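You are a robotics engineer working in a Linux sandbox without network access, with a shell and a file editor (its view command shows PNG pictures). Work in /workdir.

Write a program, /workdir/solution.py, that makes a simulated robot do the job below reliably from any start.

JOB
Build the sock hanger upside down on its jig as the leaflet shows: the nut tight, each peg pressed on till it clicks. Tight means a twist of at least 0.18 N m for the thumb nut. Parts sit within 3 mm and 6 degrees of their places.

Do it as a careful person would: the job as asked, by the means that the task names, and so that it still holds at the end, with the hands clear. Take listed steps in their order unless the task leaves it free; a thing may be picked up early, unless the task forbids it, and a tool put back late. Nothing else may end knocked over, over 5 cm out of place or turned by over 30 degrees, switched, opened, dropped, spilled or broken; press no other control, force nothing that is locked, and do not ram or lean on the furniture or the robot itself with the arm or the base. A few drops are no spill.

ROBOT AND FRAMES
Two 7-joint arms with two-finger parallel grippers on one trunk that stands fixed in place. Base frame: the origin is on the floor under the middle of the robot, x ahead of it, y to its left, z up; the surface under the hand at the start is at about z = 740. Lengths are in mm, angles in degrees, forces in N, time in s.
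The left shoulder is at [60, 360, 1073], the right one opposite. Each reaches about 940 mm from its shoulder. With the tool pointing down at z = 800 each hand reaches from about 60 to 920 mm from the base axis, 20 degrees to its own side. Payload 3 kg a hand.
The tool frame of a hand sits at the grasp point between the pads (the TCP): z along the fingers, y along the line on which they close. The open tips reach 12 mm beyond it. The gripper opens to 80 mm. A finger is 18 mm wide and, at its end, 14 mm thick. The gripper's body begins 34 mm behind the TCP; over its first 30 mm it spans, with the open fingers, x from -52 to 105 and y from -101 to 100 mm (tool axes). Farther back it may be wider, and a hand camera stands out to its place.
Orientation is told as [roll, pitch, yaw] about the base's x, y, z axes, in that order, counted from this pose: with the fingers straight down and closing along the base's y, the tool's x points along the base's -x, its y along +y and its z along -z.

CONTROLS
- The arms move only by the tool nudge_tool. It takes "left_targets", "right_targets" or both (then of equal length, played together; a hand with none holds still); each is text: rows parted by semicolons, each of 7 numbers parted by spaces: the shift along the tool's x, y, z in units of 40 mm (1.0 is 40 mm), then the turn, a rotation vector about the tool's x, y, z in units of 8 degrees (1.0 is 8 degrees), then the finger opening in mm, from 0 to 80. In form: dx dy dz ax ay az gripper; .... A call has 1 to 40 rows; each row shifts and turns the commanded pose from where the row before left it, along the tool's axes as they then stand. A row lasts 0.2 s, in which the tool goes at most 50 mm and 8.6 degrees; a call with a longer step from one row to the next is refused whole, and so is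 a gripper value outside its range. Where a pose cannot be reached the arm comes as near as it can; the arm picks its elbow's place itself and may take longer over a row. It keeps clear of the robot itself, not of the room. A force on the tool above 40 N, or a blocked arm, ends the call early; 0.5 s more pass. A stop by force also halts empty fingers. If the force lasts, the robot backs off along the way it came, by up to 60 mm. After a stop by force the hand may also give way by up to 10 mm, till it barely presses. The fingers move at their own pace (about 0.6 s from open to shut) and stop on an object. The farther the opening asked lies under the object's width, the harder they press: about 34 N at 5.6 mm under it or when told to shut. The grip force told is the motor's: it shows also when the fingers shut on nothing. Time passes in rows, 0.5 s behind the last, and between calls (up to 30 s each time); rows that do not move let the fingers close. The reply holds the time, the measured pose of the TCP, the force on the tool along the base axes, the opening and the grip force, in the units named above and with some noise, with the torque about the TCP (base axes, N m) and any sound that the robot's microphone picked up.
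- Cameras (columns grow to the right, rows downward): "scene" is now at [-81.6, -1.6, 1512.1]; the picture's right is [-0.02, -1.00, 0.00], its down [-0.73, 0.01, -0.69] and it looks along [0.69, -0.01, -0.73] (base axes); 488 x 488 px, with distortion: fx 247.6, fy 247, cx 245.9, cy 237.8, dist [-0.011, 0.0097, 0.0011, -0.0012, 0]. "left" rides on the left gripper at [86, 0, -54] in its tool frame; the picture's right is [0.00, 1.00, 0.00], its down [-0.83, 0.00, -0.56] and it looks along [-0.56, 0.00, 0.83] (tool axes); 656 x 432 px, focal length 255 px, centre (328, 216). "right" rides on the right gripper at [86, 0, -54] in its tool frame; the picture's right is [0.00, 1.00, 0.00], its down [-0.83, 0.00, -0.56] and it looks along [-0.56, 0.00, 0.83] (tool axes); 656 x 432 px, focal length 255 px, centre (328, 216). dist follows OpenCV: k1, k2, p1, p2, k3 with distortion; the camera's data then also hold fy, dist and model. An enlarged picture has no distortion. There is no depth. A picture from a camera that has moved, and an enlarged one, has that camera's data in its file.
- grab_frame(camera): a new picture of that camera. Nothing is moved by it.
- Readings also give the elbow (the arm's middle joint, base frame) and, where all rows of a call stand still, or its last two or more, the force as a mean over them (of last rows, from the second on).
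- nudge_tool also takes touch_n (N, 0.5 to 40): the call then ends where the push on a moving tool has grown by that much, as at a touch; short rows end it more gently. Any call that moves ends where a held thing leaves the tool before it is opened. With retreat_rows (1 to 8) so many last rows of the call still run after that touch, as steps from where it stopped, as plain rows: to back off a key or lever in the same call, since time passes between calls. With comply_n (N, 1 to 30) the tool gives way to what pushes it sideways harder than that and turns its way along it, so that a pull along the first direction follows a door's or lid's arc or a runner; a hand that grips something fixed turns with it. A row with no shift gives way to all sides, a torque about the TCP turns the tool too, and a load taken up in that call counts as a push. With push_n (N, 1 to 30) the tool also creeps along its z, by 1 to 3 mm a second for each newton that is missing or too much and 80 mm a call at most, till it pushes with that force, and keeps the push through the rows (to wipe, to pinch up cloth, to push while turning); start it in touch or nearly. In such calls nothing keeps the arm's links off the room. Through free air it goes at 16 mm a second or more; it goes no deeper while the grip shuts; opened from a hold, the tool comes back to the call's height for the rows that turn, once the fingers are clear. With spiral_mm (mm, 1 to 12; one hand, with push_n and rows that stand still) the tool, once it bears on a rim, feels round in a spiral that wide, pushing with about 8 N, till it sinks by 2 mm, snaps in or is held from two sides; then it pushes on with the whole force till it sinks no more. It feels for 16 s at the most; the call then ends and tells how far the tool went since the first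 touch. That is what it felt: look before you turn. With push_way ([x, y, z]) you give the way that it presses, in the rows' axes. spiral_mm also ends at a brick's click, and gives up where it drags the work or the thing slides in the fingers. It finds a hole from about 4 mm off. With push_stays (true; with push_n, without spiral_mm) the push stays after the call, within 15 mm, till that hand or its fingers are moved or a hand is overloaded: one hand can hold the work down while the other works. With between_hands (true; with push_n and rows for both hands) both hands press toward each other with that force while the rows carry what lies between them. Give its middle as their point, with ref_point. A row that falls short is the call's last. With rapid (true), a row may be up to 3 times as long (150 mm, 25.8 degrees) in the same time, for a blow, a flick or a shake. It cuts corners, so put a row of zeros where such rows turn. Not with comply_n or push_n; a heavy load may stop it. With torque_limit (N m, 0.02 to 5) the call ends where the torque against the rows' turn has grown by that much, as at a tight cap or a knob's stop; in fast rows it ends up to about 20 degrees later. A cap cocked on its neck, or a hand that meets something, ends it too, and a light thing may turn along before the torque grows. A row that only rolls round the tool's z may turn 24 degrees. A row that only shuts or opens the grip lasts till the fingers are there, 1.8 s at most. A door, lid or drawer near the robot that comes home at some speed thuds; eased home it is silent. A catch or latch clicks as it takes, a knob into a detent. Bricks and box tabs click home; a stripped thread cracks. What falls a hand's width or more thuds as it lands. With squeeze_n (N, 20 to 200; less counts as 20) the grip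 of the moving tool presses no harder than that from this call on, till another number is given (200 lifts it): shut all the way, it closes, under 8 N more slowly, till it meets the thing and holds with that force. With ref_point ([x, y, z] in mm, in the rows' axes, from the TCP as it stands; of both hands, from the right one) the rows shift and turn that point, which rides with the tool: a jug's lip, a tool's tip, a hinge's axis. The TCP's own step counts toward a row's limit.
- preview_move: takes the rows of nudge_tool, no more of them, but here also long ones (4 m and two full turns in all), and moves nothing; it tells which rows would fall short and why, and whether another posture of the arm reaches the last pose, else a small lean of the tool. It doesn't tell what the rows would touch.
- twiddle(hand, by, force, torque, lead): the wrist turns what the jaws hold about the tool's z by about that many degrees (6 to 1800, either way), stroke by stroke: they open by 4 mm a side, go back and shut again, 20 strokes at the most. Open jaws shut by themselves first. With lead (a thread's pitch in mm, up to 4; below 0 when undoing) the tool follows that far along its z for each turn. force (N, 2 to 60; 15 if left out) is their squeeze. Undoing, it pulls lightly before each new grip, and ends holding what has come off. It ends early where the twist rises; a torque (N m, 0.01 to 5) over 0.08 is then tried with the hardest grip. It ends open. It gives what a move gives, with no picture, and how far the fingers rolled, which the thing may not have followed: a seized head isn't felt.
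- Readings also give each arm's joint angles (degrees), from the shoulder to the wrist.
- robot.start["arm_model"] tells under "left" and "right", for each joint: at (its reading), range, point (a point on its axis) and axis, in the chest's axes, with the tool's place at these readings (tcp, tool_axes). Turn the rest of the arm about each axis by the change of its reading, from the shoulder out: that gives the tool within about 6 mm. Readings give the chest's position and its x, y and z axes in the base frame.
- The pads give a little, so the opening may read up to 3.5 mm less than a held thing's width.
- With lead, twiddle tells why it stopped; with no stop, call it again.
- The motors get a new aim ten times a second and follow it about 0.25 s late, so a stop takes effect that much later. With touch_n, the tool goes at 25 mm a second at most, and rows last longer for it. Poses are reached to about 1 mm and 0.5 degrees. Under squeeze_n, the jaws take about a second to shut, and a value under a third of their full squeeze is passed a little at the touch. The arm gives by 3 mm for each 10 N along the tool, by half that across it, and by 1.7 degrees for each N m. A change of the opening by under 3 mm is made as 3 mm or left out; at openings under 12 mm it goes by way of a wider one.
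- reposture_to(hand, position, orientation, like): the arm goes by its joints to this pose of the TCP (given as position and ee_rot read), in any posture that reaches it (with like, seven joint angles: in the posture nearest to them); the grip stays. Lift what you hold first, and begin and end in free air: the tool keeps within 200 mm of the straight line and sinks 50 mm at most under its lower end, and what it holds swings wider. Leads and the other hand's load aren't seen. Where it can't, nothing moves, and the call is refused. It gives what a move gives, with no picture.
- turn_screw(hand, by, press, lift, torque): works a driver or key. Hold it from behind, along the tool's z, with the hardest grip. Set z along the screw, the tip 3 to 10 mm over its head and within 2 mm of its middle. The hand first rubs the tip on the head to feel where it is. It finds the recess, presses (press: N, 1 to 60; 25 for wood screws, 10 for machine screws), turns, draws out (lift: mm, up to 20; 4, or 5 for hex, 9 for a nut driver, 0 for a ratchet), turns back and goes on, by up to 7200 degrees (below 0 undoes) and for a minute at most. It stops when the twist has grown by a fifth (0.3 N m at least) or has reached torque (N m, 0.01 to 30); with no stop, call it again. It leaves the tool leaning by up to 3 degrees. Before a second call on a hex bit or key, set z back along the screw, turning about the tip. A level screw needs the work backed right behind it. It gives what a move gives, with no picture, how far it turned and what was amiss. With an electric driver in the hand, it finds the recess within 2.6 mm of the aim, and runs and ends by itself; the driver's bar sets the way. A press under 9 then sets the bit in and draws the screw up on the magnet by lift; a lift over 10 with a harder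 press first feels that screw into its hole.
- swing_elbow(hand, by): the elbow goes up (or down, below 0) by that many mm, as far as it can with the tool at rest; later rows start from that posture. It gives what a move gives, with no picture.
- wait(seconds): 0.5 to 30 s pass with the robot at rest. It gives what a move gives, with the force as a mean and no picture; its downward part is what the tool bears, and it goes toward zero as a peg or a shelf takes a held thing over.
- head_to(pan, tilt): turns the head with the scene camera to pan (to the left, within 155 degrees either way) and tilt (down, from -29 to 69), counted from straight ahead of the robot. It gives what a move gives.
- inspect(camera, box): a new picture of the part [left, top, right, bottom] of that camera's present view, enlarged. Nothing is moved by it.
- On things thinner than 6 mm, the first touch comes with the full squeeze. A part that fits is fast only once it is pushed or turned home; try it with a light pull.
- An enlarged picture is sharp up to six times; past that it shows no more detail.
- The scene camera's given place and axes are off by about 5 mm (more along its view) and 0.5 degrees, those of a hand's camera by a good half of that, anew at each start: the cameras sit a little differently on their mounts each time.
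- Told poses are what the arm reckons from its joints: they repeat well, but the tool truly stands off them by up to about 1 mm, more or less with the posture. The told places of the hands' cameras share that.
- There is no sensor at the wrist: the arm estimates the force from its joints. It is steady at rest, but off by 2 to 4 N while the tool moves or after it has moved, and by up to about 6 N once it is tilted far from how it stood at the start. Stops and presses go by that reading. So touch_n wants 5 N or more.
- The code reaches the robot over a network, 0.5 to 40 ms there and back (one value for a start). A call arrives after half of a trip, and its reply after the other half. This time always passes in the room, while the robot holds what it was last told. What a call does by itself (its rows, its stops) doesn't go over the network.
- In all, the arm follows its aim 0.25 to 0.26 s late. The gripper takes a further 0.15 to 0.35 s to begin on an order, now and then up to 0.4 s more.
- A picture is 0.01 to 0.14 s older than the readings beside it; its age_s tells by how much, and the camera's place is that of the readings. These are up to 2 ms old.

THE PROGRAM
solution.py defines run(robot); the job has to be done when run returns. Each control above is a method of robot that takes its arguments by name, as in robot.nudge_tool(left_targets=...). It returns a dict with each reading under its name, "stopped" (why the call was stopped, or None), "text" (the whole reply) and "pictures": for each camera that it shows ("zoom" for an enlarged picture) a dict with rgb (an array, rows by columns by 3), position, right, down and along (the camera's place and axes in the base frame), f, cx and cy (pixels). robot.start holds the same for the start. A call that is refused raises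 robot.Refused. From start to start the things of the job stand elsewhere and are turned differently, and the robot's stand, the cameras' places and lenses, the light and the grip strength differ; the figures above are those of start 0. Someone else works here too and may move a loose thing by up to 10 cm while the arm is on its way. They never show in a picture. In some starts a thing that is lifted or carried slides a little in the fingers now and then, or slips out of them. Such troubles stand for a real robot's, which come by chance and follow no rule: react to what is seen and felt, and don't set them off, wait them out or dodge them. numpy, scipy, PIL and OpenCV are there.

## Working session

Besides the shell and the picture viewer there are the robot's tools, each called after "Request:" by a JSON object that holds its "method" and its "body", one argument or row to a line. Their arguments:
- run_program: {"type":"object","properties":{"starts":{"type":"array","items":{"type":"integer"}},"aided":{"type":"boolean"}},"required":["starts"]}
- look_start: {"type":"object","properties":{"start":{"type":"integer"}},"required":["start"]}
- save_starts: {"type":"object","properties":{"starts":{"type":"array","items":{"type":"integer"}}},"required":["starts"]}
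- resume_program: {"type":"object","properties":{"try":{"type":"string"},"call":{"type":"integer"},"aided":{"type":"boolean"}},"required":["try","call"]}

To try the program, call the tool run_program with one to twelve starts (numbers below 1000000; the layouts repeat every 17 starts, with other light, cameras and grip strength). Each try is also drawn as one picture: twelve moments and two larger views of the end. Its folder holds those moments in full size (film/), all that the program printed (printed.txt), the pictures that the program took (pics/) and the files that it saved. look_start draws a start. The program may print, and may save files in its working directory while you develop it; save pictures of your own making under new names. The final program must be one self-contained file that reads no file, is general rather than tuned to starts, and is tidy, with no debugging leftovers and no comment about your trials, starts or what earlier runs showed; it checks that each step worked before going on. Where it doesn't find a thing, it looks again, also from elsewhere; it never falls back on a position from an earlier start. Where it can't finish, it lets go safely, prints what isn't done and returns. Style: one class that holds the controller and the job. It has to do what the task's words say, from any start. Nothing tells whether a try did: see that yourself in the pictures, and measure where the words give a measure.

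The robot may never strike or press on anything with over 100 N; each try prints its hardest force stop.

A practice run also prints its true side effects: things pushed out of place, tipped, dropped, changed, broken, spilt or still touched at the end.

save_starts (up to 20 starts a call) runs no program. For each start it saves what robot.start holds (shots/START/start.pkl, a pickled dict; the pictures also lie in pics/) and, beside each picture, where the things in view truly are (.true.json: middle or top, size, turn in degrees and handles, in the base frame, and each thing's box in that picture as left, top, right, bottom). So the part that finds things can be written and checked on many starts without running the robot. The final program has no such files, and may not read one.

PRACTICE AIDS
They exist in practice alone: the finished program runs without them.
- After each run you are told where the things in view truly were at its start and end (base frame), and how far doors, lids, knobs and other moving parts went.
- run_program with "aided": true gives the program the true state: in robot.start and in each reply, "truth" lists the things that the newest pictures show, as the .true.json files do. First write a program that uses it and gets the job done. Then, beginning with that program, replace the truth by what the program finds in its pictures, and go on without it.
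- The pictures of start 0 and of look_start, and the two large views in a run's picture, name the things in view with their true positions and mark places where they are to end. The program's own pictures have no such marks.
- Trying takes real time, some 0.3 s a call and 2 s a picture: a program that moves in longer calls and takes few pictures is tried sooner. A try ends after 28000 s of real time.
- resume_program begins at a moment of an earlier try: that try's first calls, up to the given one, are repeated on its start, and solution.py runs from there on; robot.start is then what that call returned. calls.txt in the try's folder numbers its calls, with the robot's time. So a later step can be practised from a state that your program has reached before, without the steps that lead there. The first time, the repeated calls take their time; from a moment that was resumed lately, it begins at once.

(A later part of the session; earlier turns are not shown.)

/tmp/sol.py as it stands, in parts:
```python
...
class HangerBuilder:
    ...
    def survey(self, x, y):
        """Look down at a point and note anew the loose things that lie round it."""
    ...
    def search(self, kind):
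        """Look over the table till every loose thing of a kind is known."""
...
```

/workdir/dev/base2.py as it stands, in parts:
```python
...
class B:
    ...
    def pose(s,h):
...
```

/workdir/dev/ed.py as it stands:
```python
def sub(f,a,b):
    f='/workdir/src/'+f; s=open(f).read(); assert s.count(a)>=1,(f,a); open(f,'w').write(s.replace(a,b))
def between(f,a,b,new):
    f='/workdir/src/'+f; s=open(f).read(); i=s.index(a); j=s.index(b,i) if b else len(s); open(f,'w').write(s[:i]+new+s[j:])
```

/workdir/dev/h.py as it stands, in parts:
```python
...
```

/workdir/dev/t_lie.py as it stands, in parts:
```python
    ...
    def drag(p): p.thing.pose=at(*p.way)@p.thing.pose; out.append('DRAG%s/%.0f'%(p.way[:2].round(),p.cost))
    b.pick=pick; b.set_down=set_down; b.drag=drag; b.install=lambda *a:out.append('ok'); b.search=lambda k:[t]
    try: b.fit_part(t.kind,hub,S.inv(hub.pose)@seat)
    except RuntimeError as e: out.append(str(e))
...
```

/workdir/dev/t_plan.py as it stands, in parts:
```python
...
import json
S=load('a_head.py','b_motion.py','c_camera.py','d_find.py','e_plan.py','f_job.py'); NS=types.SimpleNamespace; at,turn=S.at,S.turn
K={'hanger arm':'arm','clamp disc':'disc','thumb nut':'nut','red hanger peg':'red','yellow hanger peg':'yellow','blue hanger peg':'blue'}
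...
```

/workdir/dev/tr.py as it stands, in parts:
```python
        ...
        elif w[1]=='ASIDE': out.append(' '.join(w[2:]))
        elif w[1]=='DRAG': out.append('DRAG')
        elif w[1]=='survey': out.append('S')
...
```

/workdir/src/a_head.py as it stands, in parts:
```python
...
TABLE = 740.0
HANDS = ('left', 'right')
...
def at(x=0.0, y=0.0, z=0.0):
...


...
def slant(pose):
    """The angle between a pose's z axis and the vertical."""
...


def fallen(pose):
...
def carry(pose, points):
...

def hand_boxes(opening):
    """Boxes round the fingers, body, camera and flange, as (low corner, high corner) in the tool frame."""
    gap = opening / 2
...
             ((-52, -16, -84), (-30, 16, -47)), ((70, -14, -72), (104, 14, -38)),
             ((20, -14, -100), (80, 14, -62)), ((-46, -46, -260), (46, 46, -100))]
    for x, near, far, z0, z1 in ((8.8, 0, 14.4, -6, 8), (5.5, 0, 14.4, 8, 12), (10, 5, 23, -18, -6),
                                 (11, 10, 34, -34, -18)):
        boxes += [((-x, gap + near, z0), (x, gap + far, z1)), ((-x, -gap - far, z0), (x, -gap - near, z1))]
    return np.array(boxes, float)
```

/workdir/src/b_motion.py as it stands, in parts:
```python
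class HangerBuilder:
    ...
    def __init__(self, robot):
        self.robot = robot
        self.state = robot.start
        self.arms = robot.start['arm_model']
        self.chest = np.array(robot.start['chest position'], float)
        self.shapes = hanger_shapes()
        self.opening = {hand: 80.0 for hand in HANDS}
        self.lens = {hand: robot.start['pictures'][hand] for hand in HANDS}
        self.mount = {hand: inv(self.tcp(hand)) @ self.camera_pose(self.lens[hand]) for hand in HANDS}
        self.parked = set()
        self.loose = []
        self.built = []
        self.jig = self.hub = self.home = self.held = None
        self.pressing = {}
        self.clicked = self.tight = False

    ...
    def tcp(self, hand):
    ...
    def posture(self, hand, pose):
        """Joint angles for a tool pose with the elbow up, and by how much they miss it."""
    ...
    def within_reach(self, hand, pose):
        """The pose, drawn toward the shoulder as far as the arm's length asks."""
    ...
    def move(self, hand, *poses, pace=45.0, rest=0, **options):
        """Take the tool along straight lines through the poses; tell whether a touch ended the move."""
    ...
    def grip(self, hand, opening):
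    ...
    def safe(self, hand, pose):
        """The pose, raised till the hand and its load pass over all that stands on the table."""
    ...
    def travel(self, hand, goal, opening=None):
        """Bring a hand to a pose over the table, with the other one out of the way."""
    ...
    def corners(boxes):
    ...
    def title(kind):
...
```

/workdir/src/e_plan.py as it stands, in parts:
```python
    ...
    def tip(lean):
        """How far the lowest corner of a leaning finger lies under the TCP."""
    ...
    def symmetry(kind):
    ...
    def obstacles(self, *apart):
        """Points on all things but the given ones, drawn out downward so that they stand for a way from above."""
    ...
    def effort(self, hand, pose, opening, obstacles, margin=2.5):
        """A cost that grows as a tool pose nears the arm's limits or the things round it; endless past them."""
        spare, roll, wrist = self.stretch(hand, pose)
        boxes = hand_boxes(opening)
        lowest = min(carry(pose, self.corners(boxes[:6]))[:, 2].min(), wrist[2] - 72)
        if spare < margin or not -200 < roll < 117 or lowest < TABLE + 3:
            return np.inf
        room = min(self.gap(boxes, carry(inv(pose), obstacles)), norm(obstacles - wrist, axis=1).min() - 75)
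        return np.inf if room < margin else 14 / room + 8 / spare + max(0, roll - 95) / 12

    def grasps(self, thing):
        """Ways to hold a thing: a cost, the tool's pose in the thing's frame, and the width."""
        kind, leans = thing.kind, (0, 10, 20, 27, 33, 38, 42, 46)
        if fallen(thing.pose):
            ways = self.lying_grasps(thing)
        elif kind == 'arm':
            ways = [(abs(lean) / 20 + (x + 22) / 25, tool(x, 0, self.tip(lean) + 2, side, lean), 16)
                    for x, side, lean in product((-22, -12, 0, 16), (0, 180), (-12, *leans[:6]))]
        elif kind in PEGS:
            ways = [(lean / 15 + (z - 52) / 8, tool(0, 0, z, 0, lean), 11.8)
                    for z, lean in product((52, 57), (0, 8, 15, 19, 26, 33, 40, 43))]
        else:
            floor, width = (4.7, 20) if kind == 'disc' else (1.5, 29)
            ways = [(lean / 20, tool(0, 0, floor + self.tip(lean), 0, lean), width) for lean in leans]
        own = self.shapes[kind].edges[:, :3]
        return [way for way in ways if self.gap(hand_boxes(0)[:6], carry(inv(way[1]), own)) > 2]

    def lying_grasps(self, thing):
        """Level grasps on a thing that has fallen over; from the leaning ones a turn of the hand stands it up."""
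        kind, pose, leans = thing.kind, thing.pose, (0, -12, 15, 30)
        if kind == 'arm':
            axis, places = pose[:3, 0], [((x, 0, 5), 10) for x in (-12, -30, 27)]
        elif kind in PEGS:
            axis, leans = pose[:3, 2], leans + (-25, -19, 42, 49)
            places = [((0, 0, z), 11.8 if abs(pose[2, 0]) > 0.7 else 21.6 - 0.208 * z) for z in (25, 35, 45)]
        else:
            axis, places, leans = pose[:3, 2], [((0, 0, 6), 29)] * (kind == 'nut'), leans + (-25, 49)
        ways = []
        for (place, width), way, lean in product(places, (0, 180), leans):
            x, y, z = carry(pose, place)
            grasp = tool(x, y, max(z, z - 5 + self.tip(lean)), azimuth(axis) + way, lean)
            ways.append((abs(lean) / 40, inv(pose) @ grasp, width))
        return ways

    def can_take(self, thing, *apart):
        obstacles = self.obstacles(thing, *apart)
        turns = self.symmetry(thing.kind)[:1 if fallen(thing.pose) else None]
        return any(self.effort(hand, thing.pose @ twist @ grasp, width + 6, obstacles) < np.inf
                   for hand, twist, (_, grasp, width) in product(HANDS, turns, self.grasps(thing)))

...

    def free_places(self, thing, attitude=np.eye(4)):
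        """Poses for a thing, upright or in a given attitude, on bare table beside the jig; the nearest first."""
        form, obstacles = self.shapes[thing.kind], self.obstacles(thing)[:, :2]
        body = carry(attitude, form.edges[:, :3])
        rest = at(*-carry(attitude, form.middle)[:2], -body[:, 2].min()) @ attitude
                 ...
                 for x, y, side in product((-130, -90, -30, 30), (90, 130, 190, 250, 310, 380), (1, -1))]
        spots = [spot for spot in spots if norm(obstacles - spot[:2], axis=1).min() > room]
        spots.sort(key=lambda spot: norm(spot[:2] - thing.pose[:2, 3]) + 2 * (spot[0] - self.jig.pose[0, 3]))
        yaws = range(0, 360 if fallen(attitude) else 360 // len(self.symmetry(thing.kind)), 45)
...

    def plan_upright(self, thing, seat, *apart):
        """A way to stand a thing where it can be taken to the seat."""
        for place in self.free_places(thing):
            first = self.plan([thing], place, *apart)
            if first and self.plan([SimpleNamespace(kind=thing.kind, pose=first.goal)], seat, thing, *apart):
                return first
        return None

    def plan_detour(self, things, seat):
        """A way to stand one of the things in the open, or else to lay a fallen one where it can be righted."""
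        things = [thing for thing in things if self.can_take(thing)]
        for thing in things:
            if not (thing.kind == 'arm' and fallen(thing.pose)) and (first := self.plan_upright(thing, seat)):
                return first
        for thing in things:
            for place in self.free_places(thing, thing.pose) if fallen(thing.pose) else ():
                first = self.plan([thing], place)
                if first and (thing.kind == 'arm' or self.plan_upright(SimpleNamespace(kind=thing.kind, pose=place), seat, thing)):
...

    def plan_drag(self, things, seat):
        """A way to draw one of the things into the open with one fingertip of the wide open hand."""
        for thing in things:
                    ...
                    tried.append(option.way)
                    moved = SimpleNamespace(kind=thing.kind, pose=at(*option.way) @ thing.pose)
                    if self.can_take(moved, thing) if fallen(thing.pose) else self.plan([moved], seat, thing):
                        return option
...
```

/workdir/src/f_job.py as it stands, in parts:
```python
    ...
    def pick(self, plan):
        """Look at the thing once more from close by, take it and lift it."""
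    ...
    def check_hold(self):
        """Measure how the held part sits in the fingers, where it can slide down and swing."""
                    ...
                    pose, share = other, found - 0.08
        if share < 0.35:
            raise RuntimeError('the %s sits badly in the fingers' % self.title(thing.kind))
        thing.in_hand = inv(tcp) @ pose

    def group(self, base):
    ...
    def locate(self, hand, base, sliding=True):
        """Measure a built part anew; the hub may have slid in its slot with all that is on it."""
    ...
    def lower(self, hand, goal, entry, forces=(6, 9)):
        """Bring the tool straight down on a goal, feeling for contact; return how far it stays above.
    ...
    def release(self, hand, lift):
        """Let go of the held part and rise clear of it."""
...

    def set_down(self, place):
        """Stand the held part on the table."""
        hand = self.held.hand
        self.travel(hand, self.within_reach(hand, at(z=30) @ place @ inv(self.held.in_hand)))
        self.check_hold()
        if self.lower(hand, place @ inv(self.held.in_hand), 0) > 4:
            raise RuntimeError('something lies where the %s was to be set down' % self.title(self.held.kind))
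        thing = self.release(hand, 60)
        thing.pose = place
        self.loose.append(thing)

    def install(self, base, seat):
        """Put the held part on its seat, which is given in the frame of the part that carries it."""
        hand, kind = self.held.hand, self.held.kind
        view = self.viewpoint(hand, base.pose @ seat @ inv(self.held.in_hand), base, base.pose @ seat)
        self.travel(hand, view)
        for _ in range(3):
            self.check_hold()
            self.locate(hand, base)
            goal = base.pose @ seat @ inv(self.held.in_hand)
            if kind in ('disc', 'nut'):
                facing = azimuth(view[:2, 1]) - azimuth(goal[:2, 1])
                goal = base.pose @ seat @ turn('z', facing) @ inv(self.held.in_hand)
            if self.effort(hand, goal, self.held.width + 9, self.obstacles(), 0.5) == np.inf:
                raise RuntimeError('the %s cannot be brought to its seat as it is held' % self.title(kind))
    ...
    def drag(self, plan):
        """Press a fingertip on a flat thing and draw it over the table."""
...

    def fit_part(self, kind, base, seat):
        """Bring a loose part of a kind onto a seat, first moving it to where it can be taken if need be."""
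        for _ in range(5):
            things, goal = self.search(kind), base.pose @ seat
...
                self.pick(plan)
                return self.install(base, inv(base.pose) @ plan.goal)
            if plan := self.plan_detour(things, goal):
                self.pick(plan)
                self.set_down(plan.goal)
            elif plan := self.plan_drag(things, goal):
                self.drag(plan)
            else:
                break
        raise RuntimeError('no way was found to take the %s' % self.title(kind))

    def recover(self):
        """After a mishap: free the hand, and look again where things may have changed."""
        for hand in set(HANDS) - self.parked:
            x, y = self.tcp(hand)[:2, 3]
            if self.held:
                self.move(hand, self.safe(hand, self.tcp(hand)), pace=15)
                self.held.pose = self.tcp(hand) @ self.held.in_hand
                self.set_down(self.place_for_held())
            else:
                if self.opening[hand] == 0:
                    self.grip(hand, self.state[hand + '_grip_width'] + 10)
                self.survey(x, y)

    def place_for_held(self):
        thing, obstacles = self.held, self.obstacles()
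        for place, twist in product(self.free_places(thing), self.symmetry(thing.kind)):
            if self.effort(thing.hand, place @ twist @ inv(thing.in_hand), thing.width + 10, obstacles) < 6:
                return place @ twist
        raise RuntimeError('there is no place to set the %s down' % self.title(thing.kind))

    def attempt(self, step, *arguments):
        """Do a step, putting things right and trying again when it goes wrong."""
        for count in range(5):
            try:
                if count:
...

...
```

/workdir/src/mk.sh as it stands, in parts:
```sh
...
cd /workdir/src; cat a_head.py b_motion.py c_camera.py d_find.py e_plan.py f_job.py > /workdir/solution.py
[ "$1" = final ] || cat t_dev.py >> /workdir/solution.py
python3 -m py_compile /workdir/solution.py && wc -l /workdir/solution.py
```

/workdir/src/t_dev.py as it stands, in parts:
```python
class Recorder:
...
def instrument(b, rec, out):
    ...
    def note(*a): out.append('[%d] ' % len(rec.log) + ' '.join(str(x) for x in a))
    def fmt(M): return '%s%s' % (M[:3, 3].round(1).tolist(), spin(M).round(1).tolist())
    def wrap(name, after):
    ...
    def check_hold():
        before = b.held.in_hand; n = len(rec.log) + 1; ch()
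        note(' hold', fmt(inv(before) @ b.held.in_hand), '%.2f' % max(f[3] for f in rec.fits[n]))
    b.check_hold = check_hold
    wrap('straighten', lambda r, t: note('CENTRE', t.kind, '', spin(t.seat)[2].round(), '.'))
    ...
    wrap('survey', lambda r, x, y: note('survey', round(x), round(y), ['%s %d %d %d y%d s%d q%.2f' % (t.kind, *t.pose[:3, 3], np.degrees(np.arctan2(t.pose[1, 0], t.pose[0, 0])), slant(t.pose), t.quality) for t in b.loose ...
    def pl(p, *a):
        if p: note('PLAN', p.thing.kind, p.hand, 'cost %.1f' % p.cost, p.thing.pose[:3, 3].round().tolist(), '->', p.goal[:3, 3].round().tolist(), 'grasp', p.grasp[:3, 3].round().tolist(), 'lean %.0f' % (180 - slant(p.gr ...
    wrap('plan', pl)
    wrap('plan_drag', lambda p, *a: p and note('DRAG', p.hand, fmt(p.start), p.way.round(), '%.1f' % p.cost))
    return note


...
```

View /tmp/m.png

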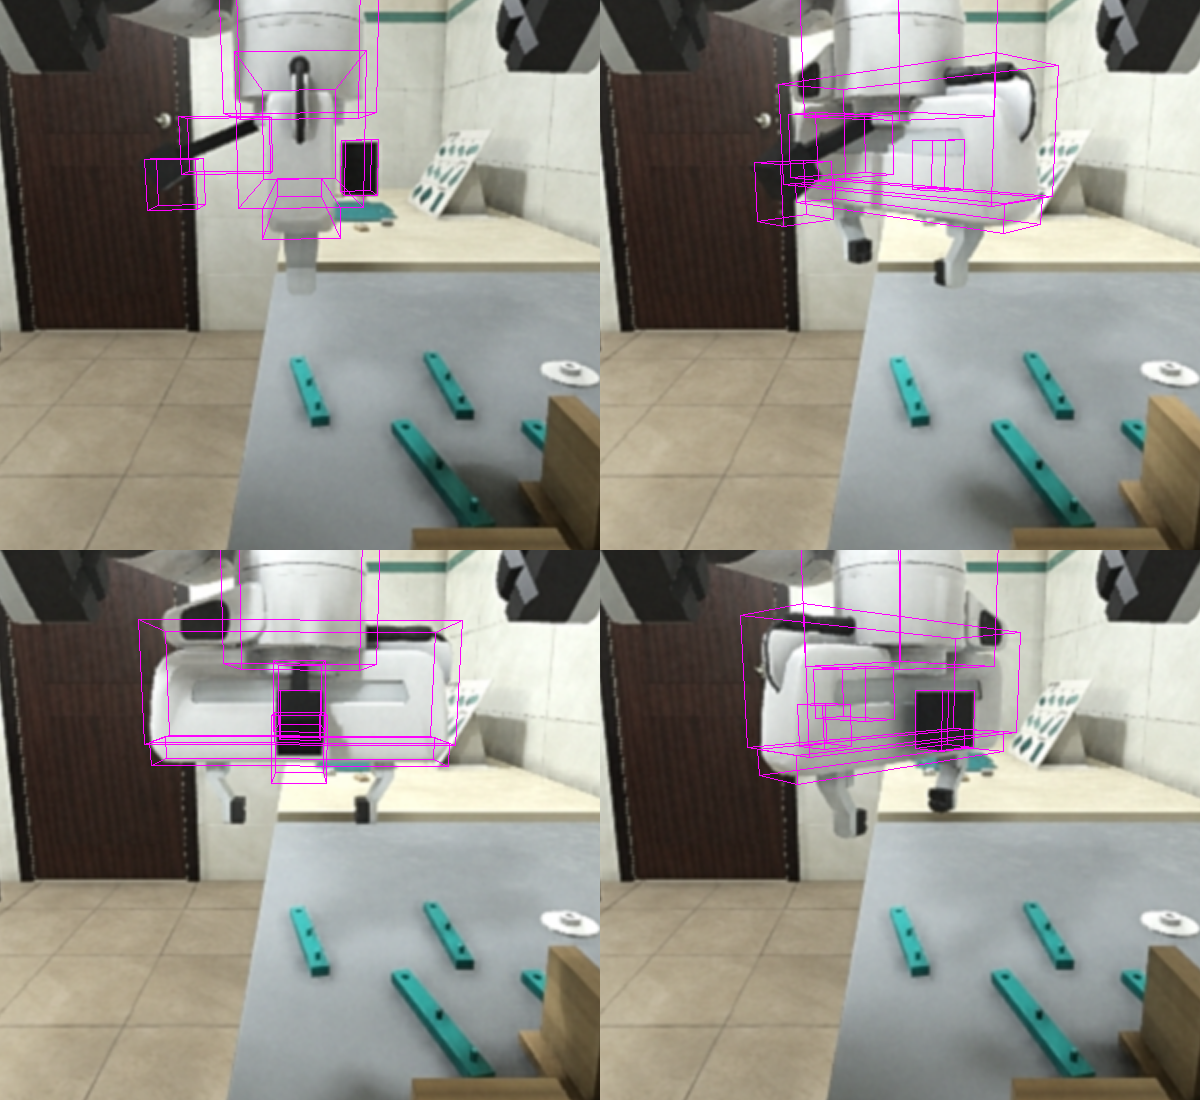

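```bash
cd /workdir/dev; python3 - <<'E'
from ed import *
sub('a_head.py',"""    boxes = [((-20, -100, -50), (20, 100, -34)), ((-32, -100, -127), (32, 100, -50)),
             ((-52, -16, -84), (-30, 16, -47)), ((70, -14, -72), (104, 14, -38)),
             ((20, -14, -100), (80, 14, -62)), ((-46, -46, -260), (46, 46, -100))]
""","""    boxes = [((-20, -100, -50), (20, 100, -34)), ((-32, -100, -127), (32, 100, -50)),
             ((-52, -16, -84), (-30, 16, -47)), ((70, -14, -72), (104, 14, -38)),
             ((20, -14, -100), (80, 14, -62)), ((-46, -46, -260), (46, 46, -100)),
             ((-34, -80, -155), (34, 80, -100)), ((-24, -97, -148), (24, 97, -100))]
""")
sub('a_head.py','''def hand_boxes(opening):
    """Boxes round the fingers, body, camera and flange, as (low corner, high corner) in the tool frame."""
    gap = opening / 2
''','''def hand_boxes(opening=None):
    """Boxes round the hand's body, camera, flange and, given an opening, fingers: corners in the tool frame."""
''')
sub('a_head.py',"""    for x, near, far, z0, z1 in ((8.8, 0, 14.4, -6, 8), (5.5, 0, 14.4, 8, 12), (10, 5, 23, -18, -6),
                                 (11, 10, 34, -34, -18)):
        boxes += [((-x, gap + near, z0), (x, gap + far, z1)), ((-x, -gap - far, z0), (x, -gap - near, z1))]
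""","""    fingers = (8.8, 0, 14.4, -6, 8), (5.5, 0, 14.4, 8, 12), (10, 5, 23, -18, -6), (11, 10, 34, -34, -18)
    for x, near, far, z0, z1 in fingers if opening else ():
        near, far = near + opening / 2, far + opening / 2
        boxes += [((-x, near, z0), (x, far, z1)), ((-x, -far, z0), (x, -near, z1))]
""")
sub('e_plan.py',"self.corners(boxes[:6])","self.corners(hand_boxes())")
sub('e_plan.py',"hand_boxes(0)[:6]","hand_boxes()")
sub('e_plan.py',"if spare < margin or not -200 < roll < 117 or lowest < TABLE + 3:","if spare < margin or not -200 < roll < 117 or lowest < TABLE + 3 or slant(pose) < 113:")
sub('e_plan.py',"leans + (-25, -19, 42, 49)","leans + (-25, 49)")
E
grep -n "hand_boxes" ../src/*.py; export OMP_NUM_THREADS=1; (python3 t_plan.py 0 1 2 3 4 5 6 7 > /tmp/p1.txt &  python3 t_plan.py 8 9 10 11 12 13 14 15 16 > /tmp/p2.txt; wait); cat /tmp/p1.txt /tmp/p2.txt | cut -c1-230 | sed 's/rR0.57:4//'
```

```text
../src/a_head.py:147:def hand_boxes(opening=None):
../src/b_motion.py:111:        points = self.corners(hand_boxes(80))
../src/e_plan.py:29:        boxes = hand_boxes(opening)
../src/e_plan.py:30:        lowest = min(carry(pose, self.corners(hand_boxes()))[:, 2].min(), wrist[2] - 72)
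../src/e_plan.py:51:        return [way for way in ways if self.gap(hand_boxes(), carry(inv(way[1]), own)) > 2]
../src/f_job.py:96:            if (back or aside) and min(min(self.gap(hand_boxes(self.held.width), carry(inv(step), obstacles)),
../src/t_exp.py:13:        for box in hand_boxes(80)[:6]:
0 4s aR38/-22:6 aL0/-22:3 aL20/-22:9 aL10/-22:7 dL20/19:4 nL33/16:5  yR19/57:8 yR15/57:8 yR0/57:4 yR0/57:4 bR40/52:6 bR40/52:7 bR0/52:2 bR0/52:1
1 5s aR12/0:6 aL0/-22:6 aL20/-22:8 aL38/-22:4 RELAY aL0/-22:2 dL20/19:4 nL33/16:4  yR19/57:8 yR15/57:8 yR0/57:4 yR0/57:3 bR40/52:6 bR33/52:6 bR0/52:2 bR0/52:1
2 5s aR12/16:8 aL0/-22:3 aL20/-22:8 aL0/-22:2 dL10/18:4 nL46/16:6  yR19/57:8 yR15/57:8 yR0/57:3 yR0/57:3 bR40/52:6 bR33/52:6 bR0/52:2 bR19/52:3
3 6s aR12/-22:3 aL0/-22:3 aL20/-22:8 aL0/-22:2 dL20/19:4 DRAG[ 0. 70.]/3 nL33/16:4  yR19/57:8 yR15/57:8 yR0/57:3 yR0/57:3 bR40/57:6 bR33/52:7 bR0/52:2 bR0/52:2
4 4s aR0/-22:2 aL0/-22:3 aL20/-22:8 aL0/-22:5 dL46/19:6 nL27/16:5  yR19/57:8 yR15/57:8 yR0/57:3 yR0/57:3 bR40/52:6 bR33/52:6 bR0/52:2 bR0/52:1
5 6s aR12/16:7 aL0/-22:3 aL20/-22:8 aL0/-22:3 dL20/19:4 DRAG[-35.  61.]/2 nL20/16:3  yR19/57:8 yR15/57:8 yR0/57:4 yR0/57:4 bR40/52:6 bR33/52:6 bR0/52:2 bR0/52:1
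6 4s aR12/-12:5 aL0/-22:3 aL20/-22:8 aL0/-22:3 dL10/18:4 nL27/16:5  yR19/57:8 yR15/57:8 yR0/57:4 yR0/57:4 bR40/57:6 bR40/52:8 bR0/52:2 bR43/52:5
7 9s aR33/-22:5 aL0/-22:4 aL20/-22:10 aL27/-22:3 RELAY aL0/-22:2 dL33/20:5 DRAG[ 0. 70.]/3 nL10/15:3  yR19/57:8 yR15/57:8 yR0/57:4 yR0/57:4 bR40/52:6 bR33/52:6 bR0/52:2 bR0/52:1
8 5s aR12/-22:4 aL0/-22:3 aL20/-22:9 aL0/-22:2 dL10/18:4 nL20/16:3  yR19/57:8 yL0/57:4 yR0/57:3 yR0/57:3 bR40/52:6 bL0/52:2 bR0/52:1 bR0/52:1
9 8s aR12/-22:3 aL0/-22:3 aL20/-22:8 aL0/-22:2 dL38/20:5 DRAG[-35.  61.]/4 nL46/16:4  yR19/57:8 yR15/57:8 yR0/57:4 yR0/57:4 bR40/52:6 bR33/52:6 bR0/52:2 bR0/52:1
10 4s aR12/-22:3 aL0/-22:3 aL20/-22:9 aL0/-22:2 dL27/19:5 nL27/16:4  yR19/57:8 yR15/57:8 yR0/57:4 yR0/57:4 bR40/52:6 bR33/52:7 bR0/52:2 bR0/52:1
11 5s aR38/-22:5 aL0/-22:3 aL20/-22:8 aL0/-22:2 dL20/19:4 nL27/16:4  yR19/57:8 yR15/57:8 yR0/57:4 yR0/57:3 bR40/52:6 bR33/52:6 bR0/52:2 bR0/52:1
12 5s aR12/-12:5 aL0/-22:4 aL20/-22:9 aL0/-22:2 dL10/18:4 nL33/16:4  yR19/57:8 yR15/57:8 yR0/57:4 yR0/57:4 bR40/52:6 bR33/52:6 bR0/52:2 bR0/52:1
13 7s aR12/16:7 aL0/-22:2 aL20/-22:9 aL0/-22:3 dL10/18:4 DRAG[ 0. 70.]/4 nL20/16:4  yR19/57:8 yR15/57:8 yR0/57:3 yR0/57:3 bR40/52:6 bR33/52:6 bR0/52:2 bR0/52:3
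14 4s aR12/-22:3 aL0/-22:3 aL20/-22:8 aL0/-22:2 dL20/19:4 nL27/16:4  yR19/57:8 yR15/57:8 yR0/57:4 yR26/57:6 bR40/52:6 bR33/52:6 bR0/52:2 bR8/52:2
15 5s aR0/-22:2 aL0/-22:3 aL20/-22:8 aL0/-22:2 dL20/19:4 nL27/16:4  yR19/57:8 yR15/57:8 yR0/57:3 yR0/57:3 bR40/52:6 bR33/52:6 bR0/52:2 bR26/52:3
16 5s aR0/-22:2 aL0/-22:3 aL20/-22:8 aL0/-22:2 dL42/20:6 nL20/16:3  yR19/57:8 yR15/57:8 yR0/57:3 yR0/57:3 bR40/52:6 bR33/52:6 bR0/52:2 bR0/52:1
```

```bash
cd /workdir/dev; python3 - <<'E'
from ed import *
sub('e_plan.py',"""        spots = [spot for spot in spots if norm(obstacles - spot[:2], axis=1).min() > room]
""","""        waiting = [other for other in self.loose if fallen(other.pose) and not fallen(thing.pose)]
        spots = [spot for spot in spots if norm(obstacles - spot[:2], axis=1).min() > room
                 and all(norm((other.pose[:3, 3] - spot)[:2]) > 170 for other in waiting)]
""")
sub('e_plan.py',"    def plan_drag(",'''    def plan_clearing(self, things, seat):
        """A way to move aside the nearest of the parts that stand round one of the things."""
        for thing in things:
            middle = carry(thing.pose, self.shapes[thing.kind].middle)
            others = [other for other in self.loose if other is not thing and other.kind != 'board']
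            for other in sorted(others, key=lambda other: norm(other.pose[:2, 3] - middle[:2])):
                if norm(other.pose[:2, 3] - middle[:2]) < 140 and not fallen(other.pose):
                    if first := self.plan_upright(other, seat):
                        return first
        return None

    def plan_drag(''')
between('f_job.py',"    def fit_part(","    def attempt(",'''    def fit_part(self, kind, base, seat):
        """Bring a loose part of a kind onto a seat, first moving it to where it can be taken if need be."""
        for _ in range(16):
            things, goal = self.search(kind), base.pose @ seat
            if plan := self.plan([thing for thing in things if not fallen(thing.pose)], goal):
                self.pick(plan)
                return self.install(base, inv(base.pose) @ plan.goal)
            plan = self.plan_detour(things, goal)
            if not plan and (pull := self.plan_drag(things, goal)):
                self.drag(pull)
            elif plan := plan or self.plan_clearing(things, goal):
                self.pick(plan)
                self.set_down(plan.goal)
            else:
                break
        self.loose = [thing for thing in self.loose if thing.kind != kind]
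        raise RuntimeError('no way was found to take the %s' % self.title(kind))

    def put_away(self):
        """Set the held part down on the table, upright if the hand allows, else as it hangs."""
        thing, hand = self.held, self.held.hand
        self.move(hand, self.safe(hand, self.tcp(hand)), pace=15)
        thing.pose, obstacles = self.tcp(hand) @ thing.in_hand, self.obstacles()
        places = [place @ twist for place in self.free_places(thing) for twist in self.symmetry(thing.kind)]
        for place in places + self.free_places(thing, thing.pose):
            if self.effort(hand, place @ inv(thing.in_hand), thing.width + 10, obstacles) < 6:
                return self.set_down(place)
        raise RuntimeError('there is no place to set the %s down' % self.title(thing.kind))

    def recover(self):
        """After a mishap: free the hand, and look again where things may have changed."""
        for hand in set(HANDS) - self.parked:
            x, y = self.tcp(hand)[:2, 3]
            if self.held:
                self.put_away()
            else:
                if self.opening[hand] == 0:
                    self.grip(hand, self.state[hand + '_grip_width'] + 10)
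                self.survey(x, y)

''')
between('f_job.py',"    def set_down(","    def install(",'''    def set_down(self, place):
        """Put the held part on the table and look how it lies; an arm on its side is pushed over."""
        hand = self.held.hand
        self.travel(hand, self.within_reach(hand, at(z=30) @ place @ inv(self.held.in_hand)))
        self.check_hold()
        if self.lower(hand, place @ inv(self.held.in_hand), 6) > 12:
            raise RuntimeError('something lies where the %s was to be set down' % self.title(self.held.kind))
        if self.held.kind == 'arm' and fallen(place):
            self.push_over(hand, -place[:3, 2] * [1, 1, 0])
        else:
            self.release(hand, 60)
        self.survey(*place[:2, 3])

    def push_over(self, hand, way):
        """Let go of an arm that stands on its side, and sweep a finger along over its upper edge."""
        self.held = None
        self.move(hand, self.tcp(hand), pace=5)
        self.grip(hand, 70)
        start = at(z=TABLE + 11.5 + self.tip(180 - slant(self.tcp(hand))) - self.tcp(hand)[2, 3]) @ self.tcp(hand)
        self.move(hand, start, at(*26 * way) @ start, pace=10)
        self.move(hand, at(*40 * way + [0, 0, 5]) @ start, at(*46 * way + [0, 0, 6]) @ start, pace=15)
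        self.move(hand, self.within_reach(hand, at(z=40) @ self.tcp(hand)), pace=15)

''')
sub('f_job.py',"""        if share < 0.35:
            raise RuntimeError('the %s sits badly in the fingers' % self.title(thing.kind))
        thing.in_hand = inv(tcp) @ pose
""","""        if share > 0.35:
            thing.in_hand = inv(tcp) @ pose
        return share > 0.35
""")
sub('f_job.py',"""            self.check_hold()
            self.locate(hand, base)
""","""            if not self.check_hold():
                raise RuntimeError('the %s sits badly in the fingers' % self.title(kind))
            self.locate(hand, base)
""")
sub('t_dev.py',"n = len(rec.log) + 1; ch()","n = len(rec.log) + 1; r = ch()")
sub('t_dev.py',"for f in rec.fits[n]))\n","for f in rec.fits[n])); return r\n")
sub('t_dev.py',"""    def pl(p, *a):
        if p: note('PLAN',""","""    def pl(p):
        if p: note('PLAN',""")
sub('t_dev.py',"    wrap('plan', pl)\n","    pk = b.pick; b.pick = lambda p: (pl(p), pk(p))\n    wrap('set_down', lambda r, p: note('SETDOWN', fmt(p)))\n")
sub('t_dev.py',"(180 - slant(p.grasp))","(180 - slant(p.thing.pose @ p.grasp))")
sub('../dev/t_lie.py',"b.search=lambda k:[t]","b.search=lambda k:[o for o in b.loose if o.kind==k and (o is t or not ONLY)]; ONLY=True")
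sub('../dev/tr.py',"        elif w[1]=='DRAG'","        elif w[1]=='SETDOWN': out.append('DOWN')\n        elif w[1]=='DRAG'")
E
export OMP_NUM_THREADS=1; (timeout 550 python3 t_lie.py 1 20 > /tmp/p1.txt 2>&1 & timeout 550 python3 t_lie.py 2 20 > /tmp/p2.txt 2>&1; wait); cat /tmp/p1.txt /tmp/p2.txt | sed 's/\. */ /g' | cut -c1-250
```

```text
8 5 [ 732 -144 ]  9s DRAG[ -0 -70 ]/2 R30>30:5 LAY[ 671 -414 ] R25>65:2 STAND[ 645 -400 ] R0>0:1 ok
4 7 [ 696 -250 ] board 0s R25>65:6 STAND[ 645 -150 ] R40>40:6 ok
6 4 [ 796 -205 ] board 9s R26>26:7 STAND[ 645 -110 ] R0>0:2 STAND[ 645 -330 ] R0>0:6 LAY[ 664 -232 ] L25>65:3 STAND[ 645 -210 ] R0>0:1 ok
1 8 [ 650 -167 ]  12s R0>0:1 LAY[ 652 -178 ] L25>65:4 STAND[ 645 -150 ] R0>0:1 ok
5 8 [ 790 -198 ]  4s R12>12:3 LAY[ 634 -124 ] R25>65:2 STAND[ 645 -110 ] R26>26:5 ok
7 6 [ 740 -151 ]  18s DRAG[-70 0 ]/3 R49>49:4 LAY[ 643 -182 ] R25>65:4 STAND[ 645 -210 ] R33>33:6 ok
11 5 [ 748 -181 ]  3s DRAG[-70 0 ]/2 L25>65:2 STAND[ 645 -150 ] R0>0:1 ok
14 2 [ 788 -173 ]  2s DRAG[-61 -35 ]/2 R25>65:2 STAND[ 645 -210 ] L15>15:4 ok
14 8 [ 813 -287 ] board 1s R25>65:3 STAND[ 645 -270 ] R0>0:1 ok
7 7 [ 742 -289 ] board 0s R25>65:7 STAND[ 645 -210 ] R40>40:6 ok
15 1 [ 678 -210 ] board 9s R0>0:3 STAND[ 645 -400 ] R26>26:5 STAND[645 70 ] R8>8:2 STAND[645 170 ] R0>0:10 LAY[ 734 -374 ] R25>65:2 STAND[ 745 -400 ] R0>0:2 ok
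13 7 [ 707 -194 ] board 11s R15>15:8 LAY[658 -85 ] R25>65:2 STAND[ 645 -110 ] R43>43:6 ok
14 3 [ 892 -328 ]  6s R8>8:3 STAND[ 645 -330 ] R0>0:4 STAND[ 645 -270 ] R0>0:2 STAND[ 645 -400 ] R0>0:2 STAND[ 645 -210 ] R0>0:2 STAND[ 645 -150 ] no way was found to take the yellow peg
4 2 [ 742 -203 ]  10s DRAG[-61 35 ]/2 R15>15:4 LAY[ 661 -174 ] L25>65:5 STAND[ 645 -150 ] L0>0:2 ok
9 6 [ 671 -219 ] board 1s L25>65:4 STAND[ 645 -150 ] L0>0:2 ok
8 7 [659 -91 ]  13s R0>0:3 LAY[645 81 ] L25>65:2 STAND[645 70 ] R43>43:6 ok
```

```bash
cd /workdir/dev; python3 - <<'E'
from ed import *
between('e_plan.py',"    def can_take","    def free_places",'''    def holds(self, thing, obstacles):
        """The grasps in which a hand can take a thing where it lies."""
        turns, options = self.symmetry(thing.kind)[:1 if fallen(thing.pose) else None], []
        for hand, (number, (cost, grasp, width)), twist, (play, extra) in product(
                HANDS, enumerate(self.grasps(thing)), turns, ((11, 0), (6, 1.5))):
            cost += extra + 0.5 * (hand in self.parked)
            cost += self.effort(hand, thing.pose @ twist @ grasp, width + play, obstacles)
            if cost < np.inf:
                options.append(SimpleNamespace(cost=cost, hand=hand, thing=thing, number=number, twist=twist,
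                                               grasp=twist @ grasp, width=width, opening=width + play))
        return options

    def plans(self, thing, seats, *apart):
        """For each of the seats that a thing can be brought to, the best way to do it."""
        obstacles, turns = self.obstacles(thing, *apart), self.symmetry(thing.kind)
        holds = self.holds(thing, obstacles)
        for seat in seats:
            ends, options = {}, []
            for hold in holds:
                if (key := (hold.hand, hold.number)) not in ends:
                    grasp = inv(hold.twist) @ hold.grasp
                    ends[key] = min(((self.effort(hold.hand, seat @ twist @ grasp, hold.width + 9, obstacles), seat @ twist)
                                     for twist in turns), key=lambda end: end[0])
                cost, goal = ends[key]
                if cost < np.inf:
                    options.append(SimpleNamespace(**{**vars(hold), 'cost': hold.cost + cost}, goal=goal @ inv(hold.twist)))
            for option in sorted(options, key=lambda option: option.cost)[:20]:
                if all(self.posture(option.hand, pose @ option.grasp)[1] < 0.5 for pose in (thing.pose, option.goal)):
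                    yield option
                    break

    def plan(self, things, seat, *apart):
        """The best way to bring one of the things into the pose of a seat, or None."""
        options = [option for thing in things for option in self.plans(thing, [seat], *apart)]
        return min(options, key=lambda option: option.cost, default=None)

    @staticmethod
    def moved(thing, pose):
        return SimpleNamespace(kind=thing.kind, pose=pose)

''')
between('e_plan.py',"    def plan_upright","    def plan_clearing",'''    def plan_upright(self, thing, seat, *apart):
        """A way to stand a thing where it can be taken to the seat."""
        return next((plan for plan in self.plans(thing, self.free_places(thing), *apart)
                     if self.plan([self.moved(thing, plan.goal)], seat, thing, *apart)), None)

    def plan_detour(self, things, seat):
        """A way to stand one of the things in the open, or else to lay a fallen one where it can be righted."""
        for thing in things:
            if plan := self.plan_upright(thing, seat):
                return plan
        for thing in things:
            for plan in self.plans(thing, self.free_places(thing, thing.pose) if fallen(thing.pose) else ()):
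                if thing.kind == 'arm' or self.plan_upright(self.moved(thing, plan.goal), seat, thing):
                    return plan
        return None

''')
sub('e_plan.py',"""                    moved = SimpleNamespace(kind=thing.kind, pose=at(*option.way) @ thing.pose)
                    if self.can_take(moved, thing) if fallen(thing.pose) else self.plan([moved], seat, thing):""","""                    moved = self.moved(thing, at(*option.way) @ thing.pose)
                    if self.holds(moved, obstacles) if fallen(thing.pose) else self.plan([moved], seat, thing):""")
sub('e_plan.py',"""        boxes = hand_boxes(opening)
        lowest = min(carry(pose, self.corners(hand_boxes()))[:, 2].min(), wrist[2] - 72)
""","""        lowest = min(carry(pose, self.hand_corners)[:, 2].min(), wrist[2] - 72)
""")
sub('e_plan.py',"room = min(self.gap(boxes, carry","room = min(self.gap(hand_boxes(opening), carry")
sub('b_motion.py',"        self.opening = {hand","        self.hand_corners = self.corners(hand_boxes())\n        self.opening = {hand")
E
export OMP_NUM_THREADS=1; (timeout 550 python3 t_lie.py 1 20 > /tmp/p1.txt 2>&1 & timeout 550 python3 t_lie.py 2 20 > /tmp/p2.txt 2>&1; wait); cat /tmp/p1.txt /tmp/p2.txt | sed 's/\. */ /g; s/STAND/ST/g' | cut -c1-200
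```

```text
8 5 [ 732 -144 ]  6s DRAG[ -0 -70 ]/2 R30>30:5 LAY[ 671 -414 ] R25>65:2 ST[ 645 -400 ] R0>0:1 ok
4 7 [ 696 -250 ] board 1s R25>65:6 ST[ 645 -150 ] R40>40:6 ok
6 4 [ 796 -205 ] board 6s R26>26:7 ST[ 645 -110 ] R0>0:2 ST[ 645 -330 ] R0>0:6 LAY[ 664 -232 ] L25>65:3 ST[ 645 -210 ] R0>0:1 ok
1 8 [ 650 -167 ]  4s R0>0:1 LAY[ 652 -178 ] L25>65:4 ST[ 645 -150 ] R0>0:1 ok
5 8 [ 790 -198 ]  2s R12>12:3 LAY[ 634 -124 ] R25>65:2 ST[ 645 -110 ] R26>26:5 ok
7 6 [ 740 -151 ]  8s DRAG[-70 0 ]/3 R49>49:4 LAY[ 643 -182 ] R25>65:4 ST[ 645 -210 ] R33>33:6 ok
11 5 [ 748 -181 ]  4s DRAG[-70 0 ]/2 L25>65:2 ST[ 645 -150 ] R0>0:1 ok
14 2 [ 788 -173 ]  3s DRAG[-61 -35 ]/2 R25>65:2 ST[ 645 -210 ] L15>15:4 ok
14 8 [ 813 -287 ] board 1s R25>65:3 ST[ 645 -270 ] R0>0:1 ok
7 7 [ 742 -289 ] board 1s R25>65:7 ST[ 645 -210 ] R40>40:6 ok
15 1 [ 678 -210 ] board 10s R0>0:3 ST[ 645 -400 ] R26>26:5 ST[645 70 ] R8>8:2 ST[645 170 ] R0>0:10 LAY[ 734 -374 ] R25>65:2 ST[ 745 -400 ] R0>0:2 ok
13 7 [ 707 -194 ] board 5s R15>15:8 LAY[658 -85 ] R25>65:2 ST[ 645 -110 ] R43>43:6 ok
9 4 [ 691 -254 ] board 216s R26>26:5 ST[645 70 ] R0>0:2 ST[ 745 -400 ] DRAG[-35 -61 ]/2 DRAG[35 61 ]/3 DRAG[-35 -61 ]/2 DRAG[35 61 ]/3 DRAG[-35 -61 ]/2 DRAG[35 61 ]/3 DRAG[-35 -61 ]/2 DRAG[35 61 ]/3 D
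13 4 [ 745 -221 ] board 9s R0>0:2 ST[ 645 -400 ] R0>0:2 ST[ 745 -400 ] R26>26:5 ST[645 70 ] R0>0:3 LAY[664 -89 ] R25>65:2 ST[ 645 -110 ] R26>26:5 ok
2 6 [ 697 -218 ] board 3s R12>12:6 LAY[670 -96 ] L25>65:2 ST[ 645 -110 ] L15>15:3 ok
3 5 [ 797 -198 ]  5s R0>0:2 ST[ 645 -210 ] DRAG[ 35 -61 ]/6 R0>0:3 LAY[ 674 -329 ] R25>65:2 ST[ 645 -330 ] R0>0:1 ok
12 5 [ 770 -248 ] board 6s R26>26:5 ST[ 645 -110 ] R0>0:1 ST[ 645 -400 ] R12>12:3 LAY[ 653 -298 ] R49>41:5 ST[ 645 -270 ] R0>0:1 ok
15 7 [ 703 -188 ] board 3s R0>0:3 LAY[ 653 -428 ] R25>65:2 ST[ 645 -400 ] R40>40:8 ok
10 7 [ 787 -223 ]  3s DRAG[-70 0 ]/2 R25>65:2 ST[ 645 -210 ] R40>40:6 ok
10 5 [ 789 -192 ]  4s DRAG[-70 0 ]/2 R0>0:2 LAY[ 646 -239 ] R25>65:3 ST[ 645 -210 ] R0>0:1 ok
14 3 [ 892 -328 ]  7s R8>8:3 ST[ 645 -330 ] R0>0:4 ST[ 645 -270 ] R0>0:2 ST[ 645 -400 ] R0>0:2 ST[ 645 -210 ] R0>0:2 ST[ 645 -150 ] no way was found to take the yellow peg
4 2 [ 742 -203 ]  6s DRAG[-61 35 ]/2 R15>15:4 LAY[ 661 -174 ] L25>65:5 ST[ 645 -150 ] L0>0:2 ok
9 6 [ 671 -219 ] board 1s L25>65:4 ST[ 645 -150 ] L0>0:2 ok
8 7 [659 -91 ]  5s R0>0:3 LAY[645 81 ] L25>65:2 ST[645 70 ] R43>43:6 ok
```

```bash
cd /workdir/dev; sed -i 's/^    try: b.fit_part(t.kind,hub/    if len(sys.argv)>3:\n        if n!=int(sys.argv[3]): continue\n        exec(open("dbg.py").read()); break\n    try: b.fit_part(t.kind,hub/' t_lie.py; cat > dbg.py <<'E'
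np.set_printoptions(suppress=True,linewidth=200)
print(s,k,[(o.kind,o.pose[:2,3].round().tolist()) for o in b.loose])
for it in range(4):
    t0=time.time(); H=b.holds(t,b.obstacles(t)); print('holds',[(h.hand[0],round(180-S.slant(t.pose@h.grasp)),round(h.cost)) for h in H][:12],t.pose[:3,3].round())
    p=b.plan_detour([t],seat); print('detour',bool(p),round(time.time()-t0))
    if H and not p:
        pl=b.free_places(t,t.pose); print(len(pl),'places; served',sum(1 for _ in b.plans(t,pl)), [q[:2,3].round().tolist() for q in pl[::8]]); break
    p=p or b.plan_clearing([t],seat)
    if not p: break
    pick(p); set_down(p.goal); print(out[-2:],flush=True)
E
export OMP_NUM_THREADS=1; (timeout 200 python3 t_lie.py 1 20 12 > /tmp/p1.txt 2>&1 & timeout 200 python3 t_lie.py 2 20 4 > /tmp/p2.txt 2>&1; wait); cat /tmp/p1.txt /tmp/p2.txt | cut -c1-400
```

```text
9 4 [('board', [664.0, -299.0]), ('blue', [684.0, -313.0]), ('blue', [712.0, -260.0]), ('blue', [660.0, -266.0]), ('blue', [617.0, -346.0]), ('yellow', [709.0, -234.0])]
holds [] [ 709. -234.  763.]
detour False 0
['R26>26:5', 'STAND[645.  70.]']
holds [('r', 0, 2), ('r', 0, 4), ('r', 15, 2), ('r', 15, 3), ('r', 30, 2), ('r', 30, 4)] [ 709. -234.  763.]
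detour False 17
96 places; served 56 [[664.0, -129.0], [664.0, -89.0], [704.0, -129.0], [704.0, -89.0], [764.0, -379.0], [664.0, 191.0], [824.0, -189.0], [824.0, -249.0], [824.0, -309.0], [664.0, 251.0], [704.0, 191.0], [824.0, -379.0]]
1 6 [('board', [661.0, -307.0]), ('blue', [656.0, -275.0]), ('blue', [614.0, -354.0]), ('blue', [688.0, -185.0])]
holds [('r', 30, 6), ('r', 30, 7), ('r', 0, 2), ('r', 0, 3), ('r', 12, 1), ('r', 12, 3), ('r', 25, 2), ('r', 25, 3), ('r', 12, 2), ('r', 12, 3), ('r', 25, 1), ('r', 25, 3)] [ 688. -185.  753.]
detour False 21
96 places; served 50 [[617.0, -157.0], [617.0, -117.0], [657.0, -157.0], [657.0, -117.0], [617.0, 63.0], [617.0, 103.0], [657.0, 63.0], [617.0, 163.0], [657.0, 103.0], [617.0, 223.0], [717.0, -407.0], [657.0, 163.0]]
```

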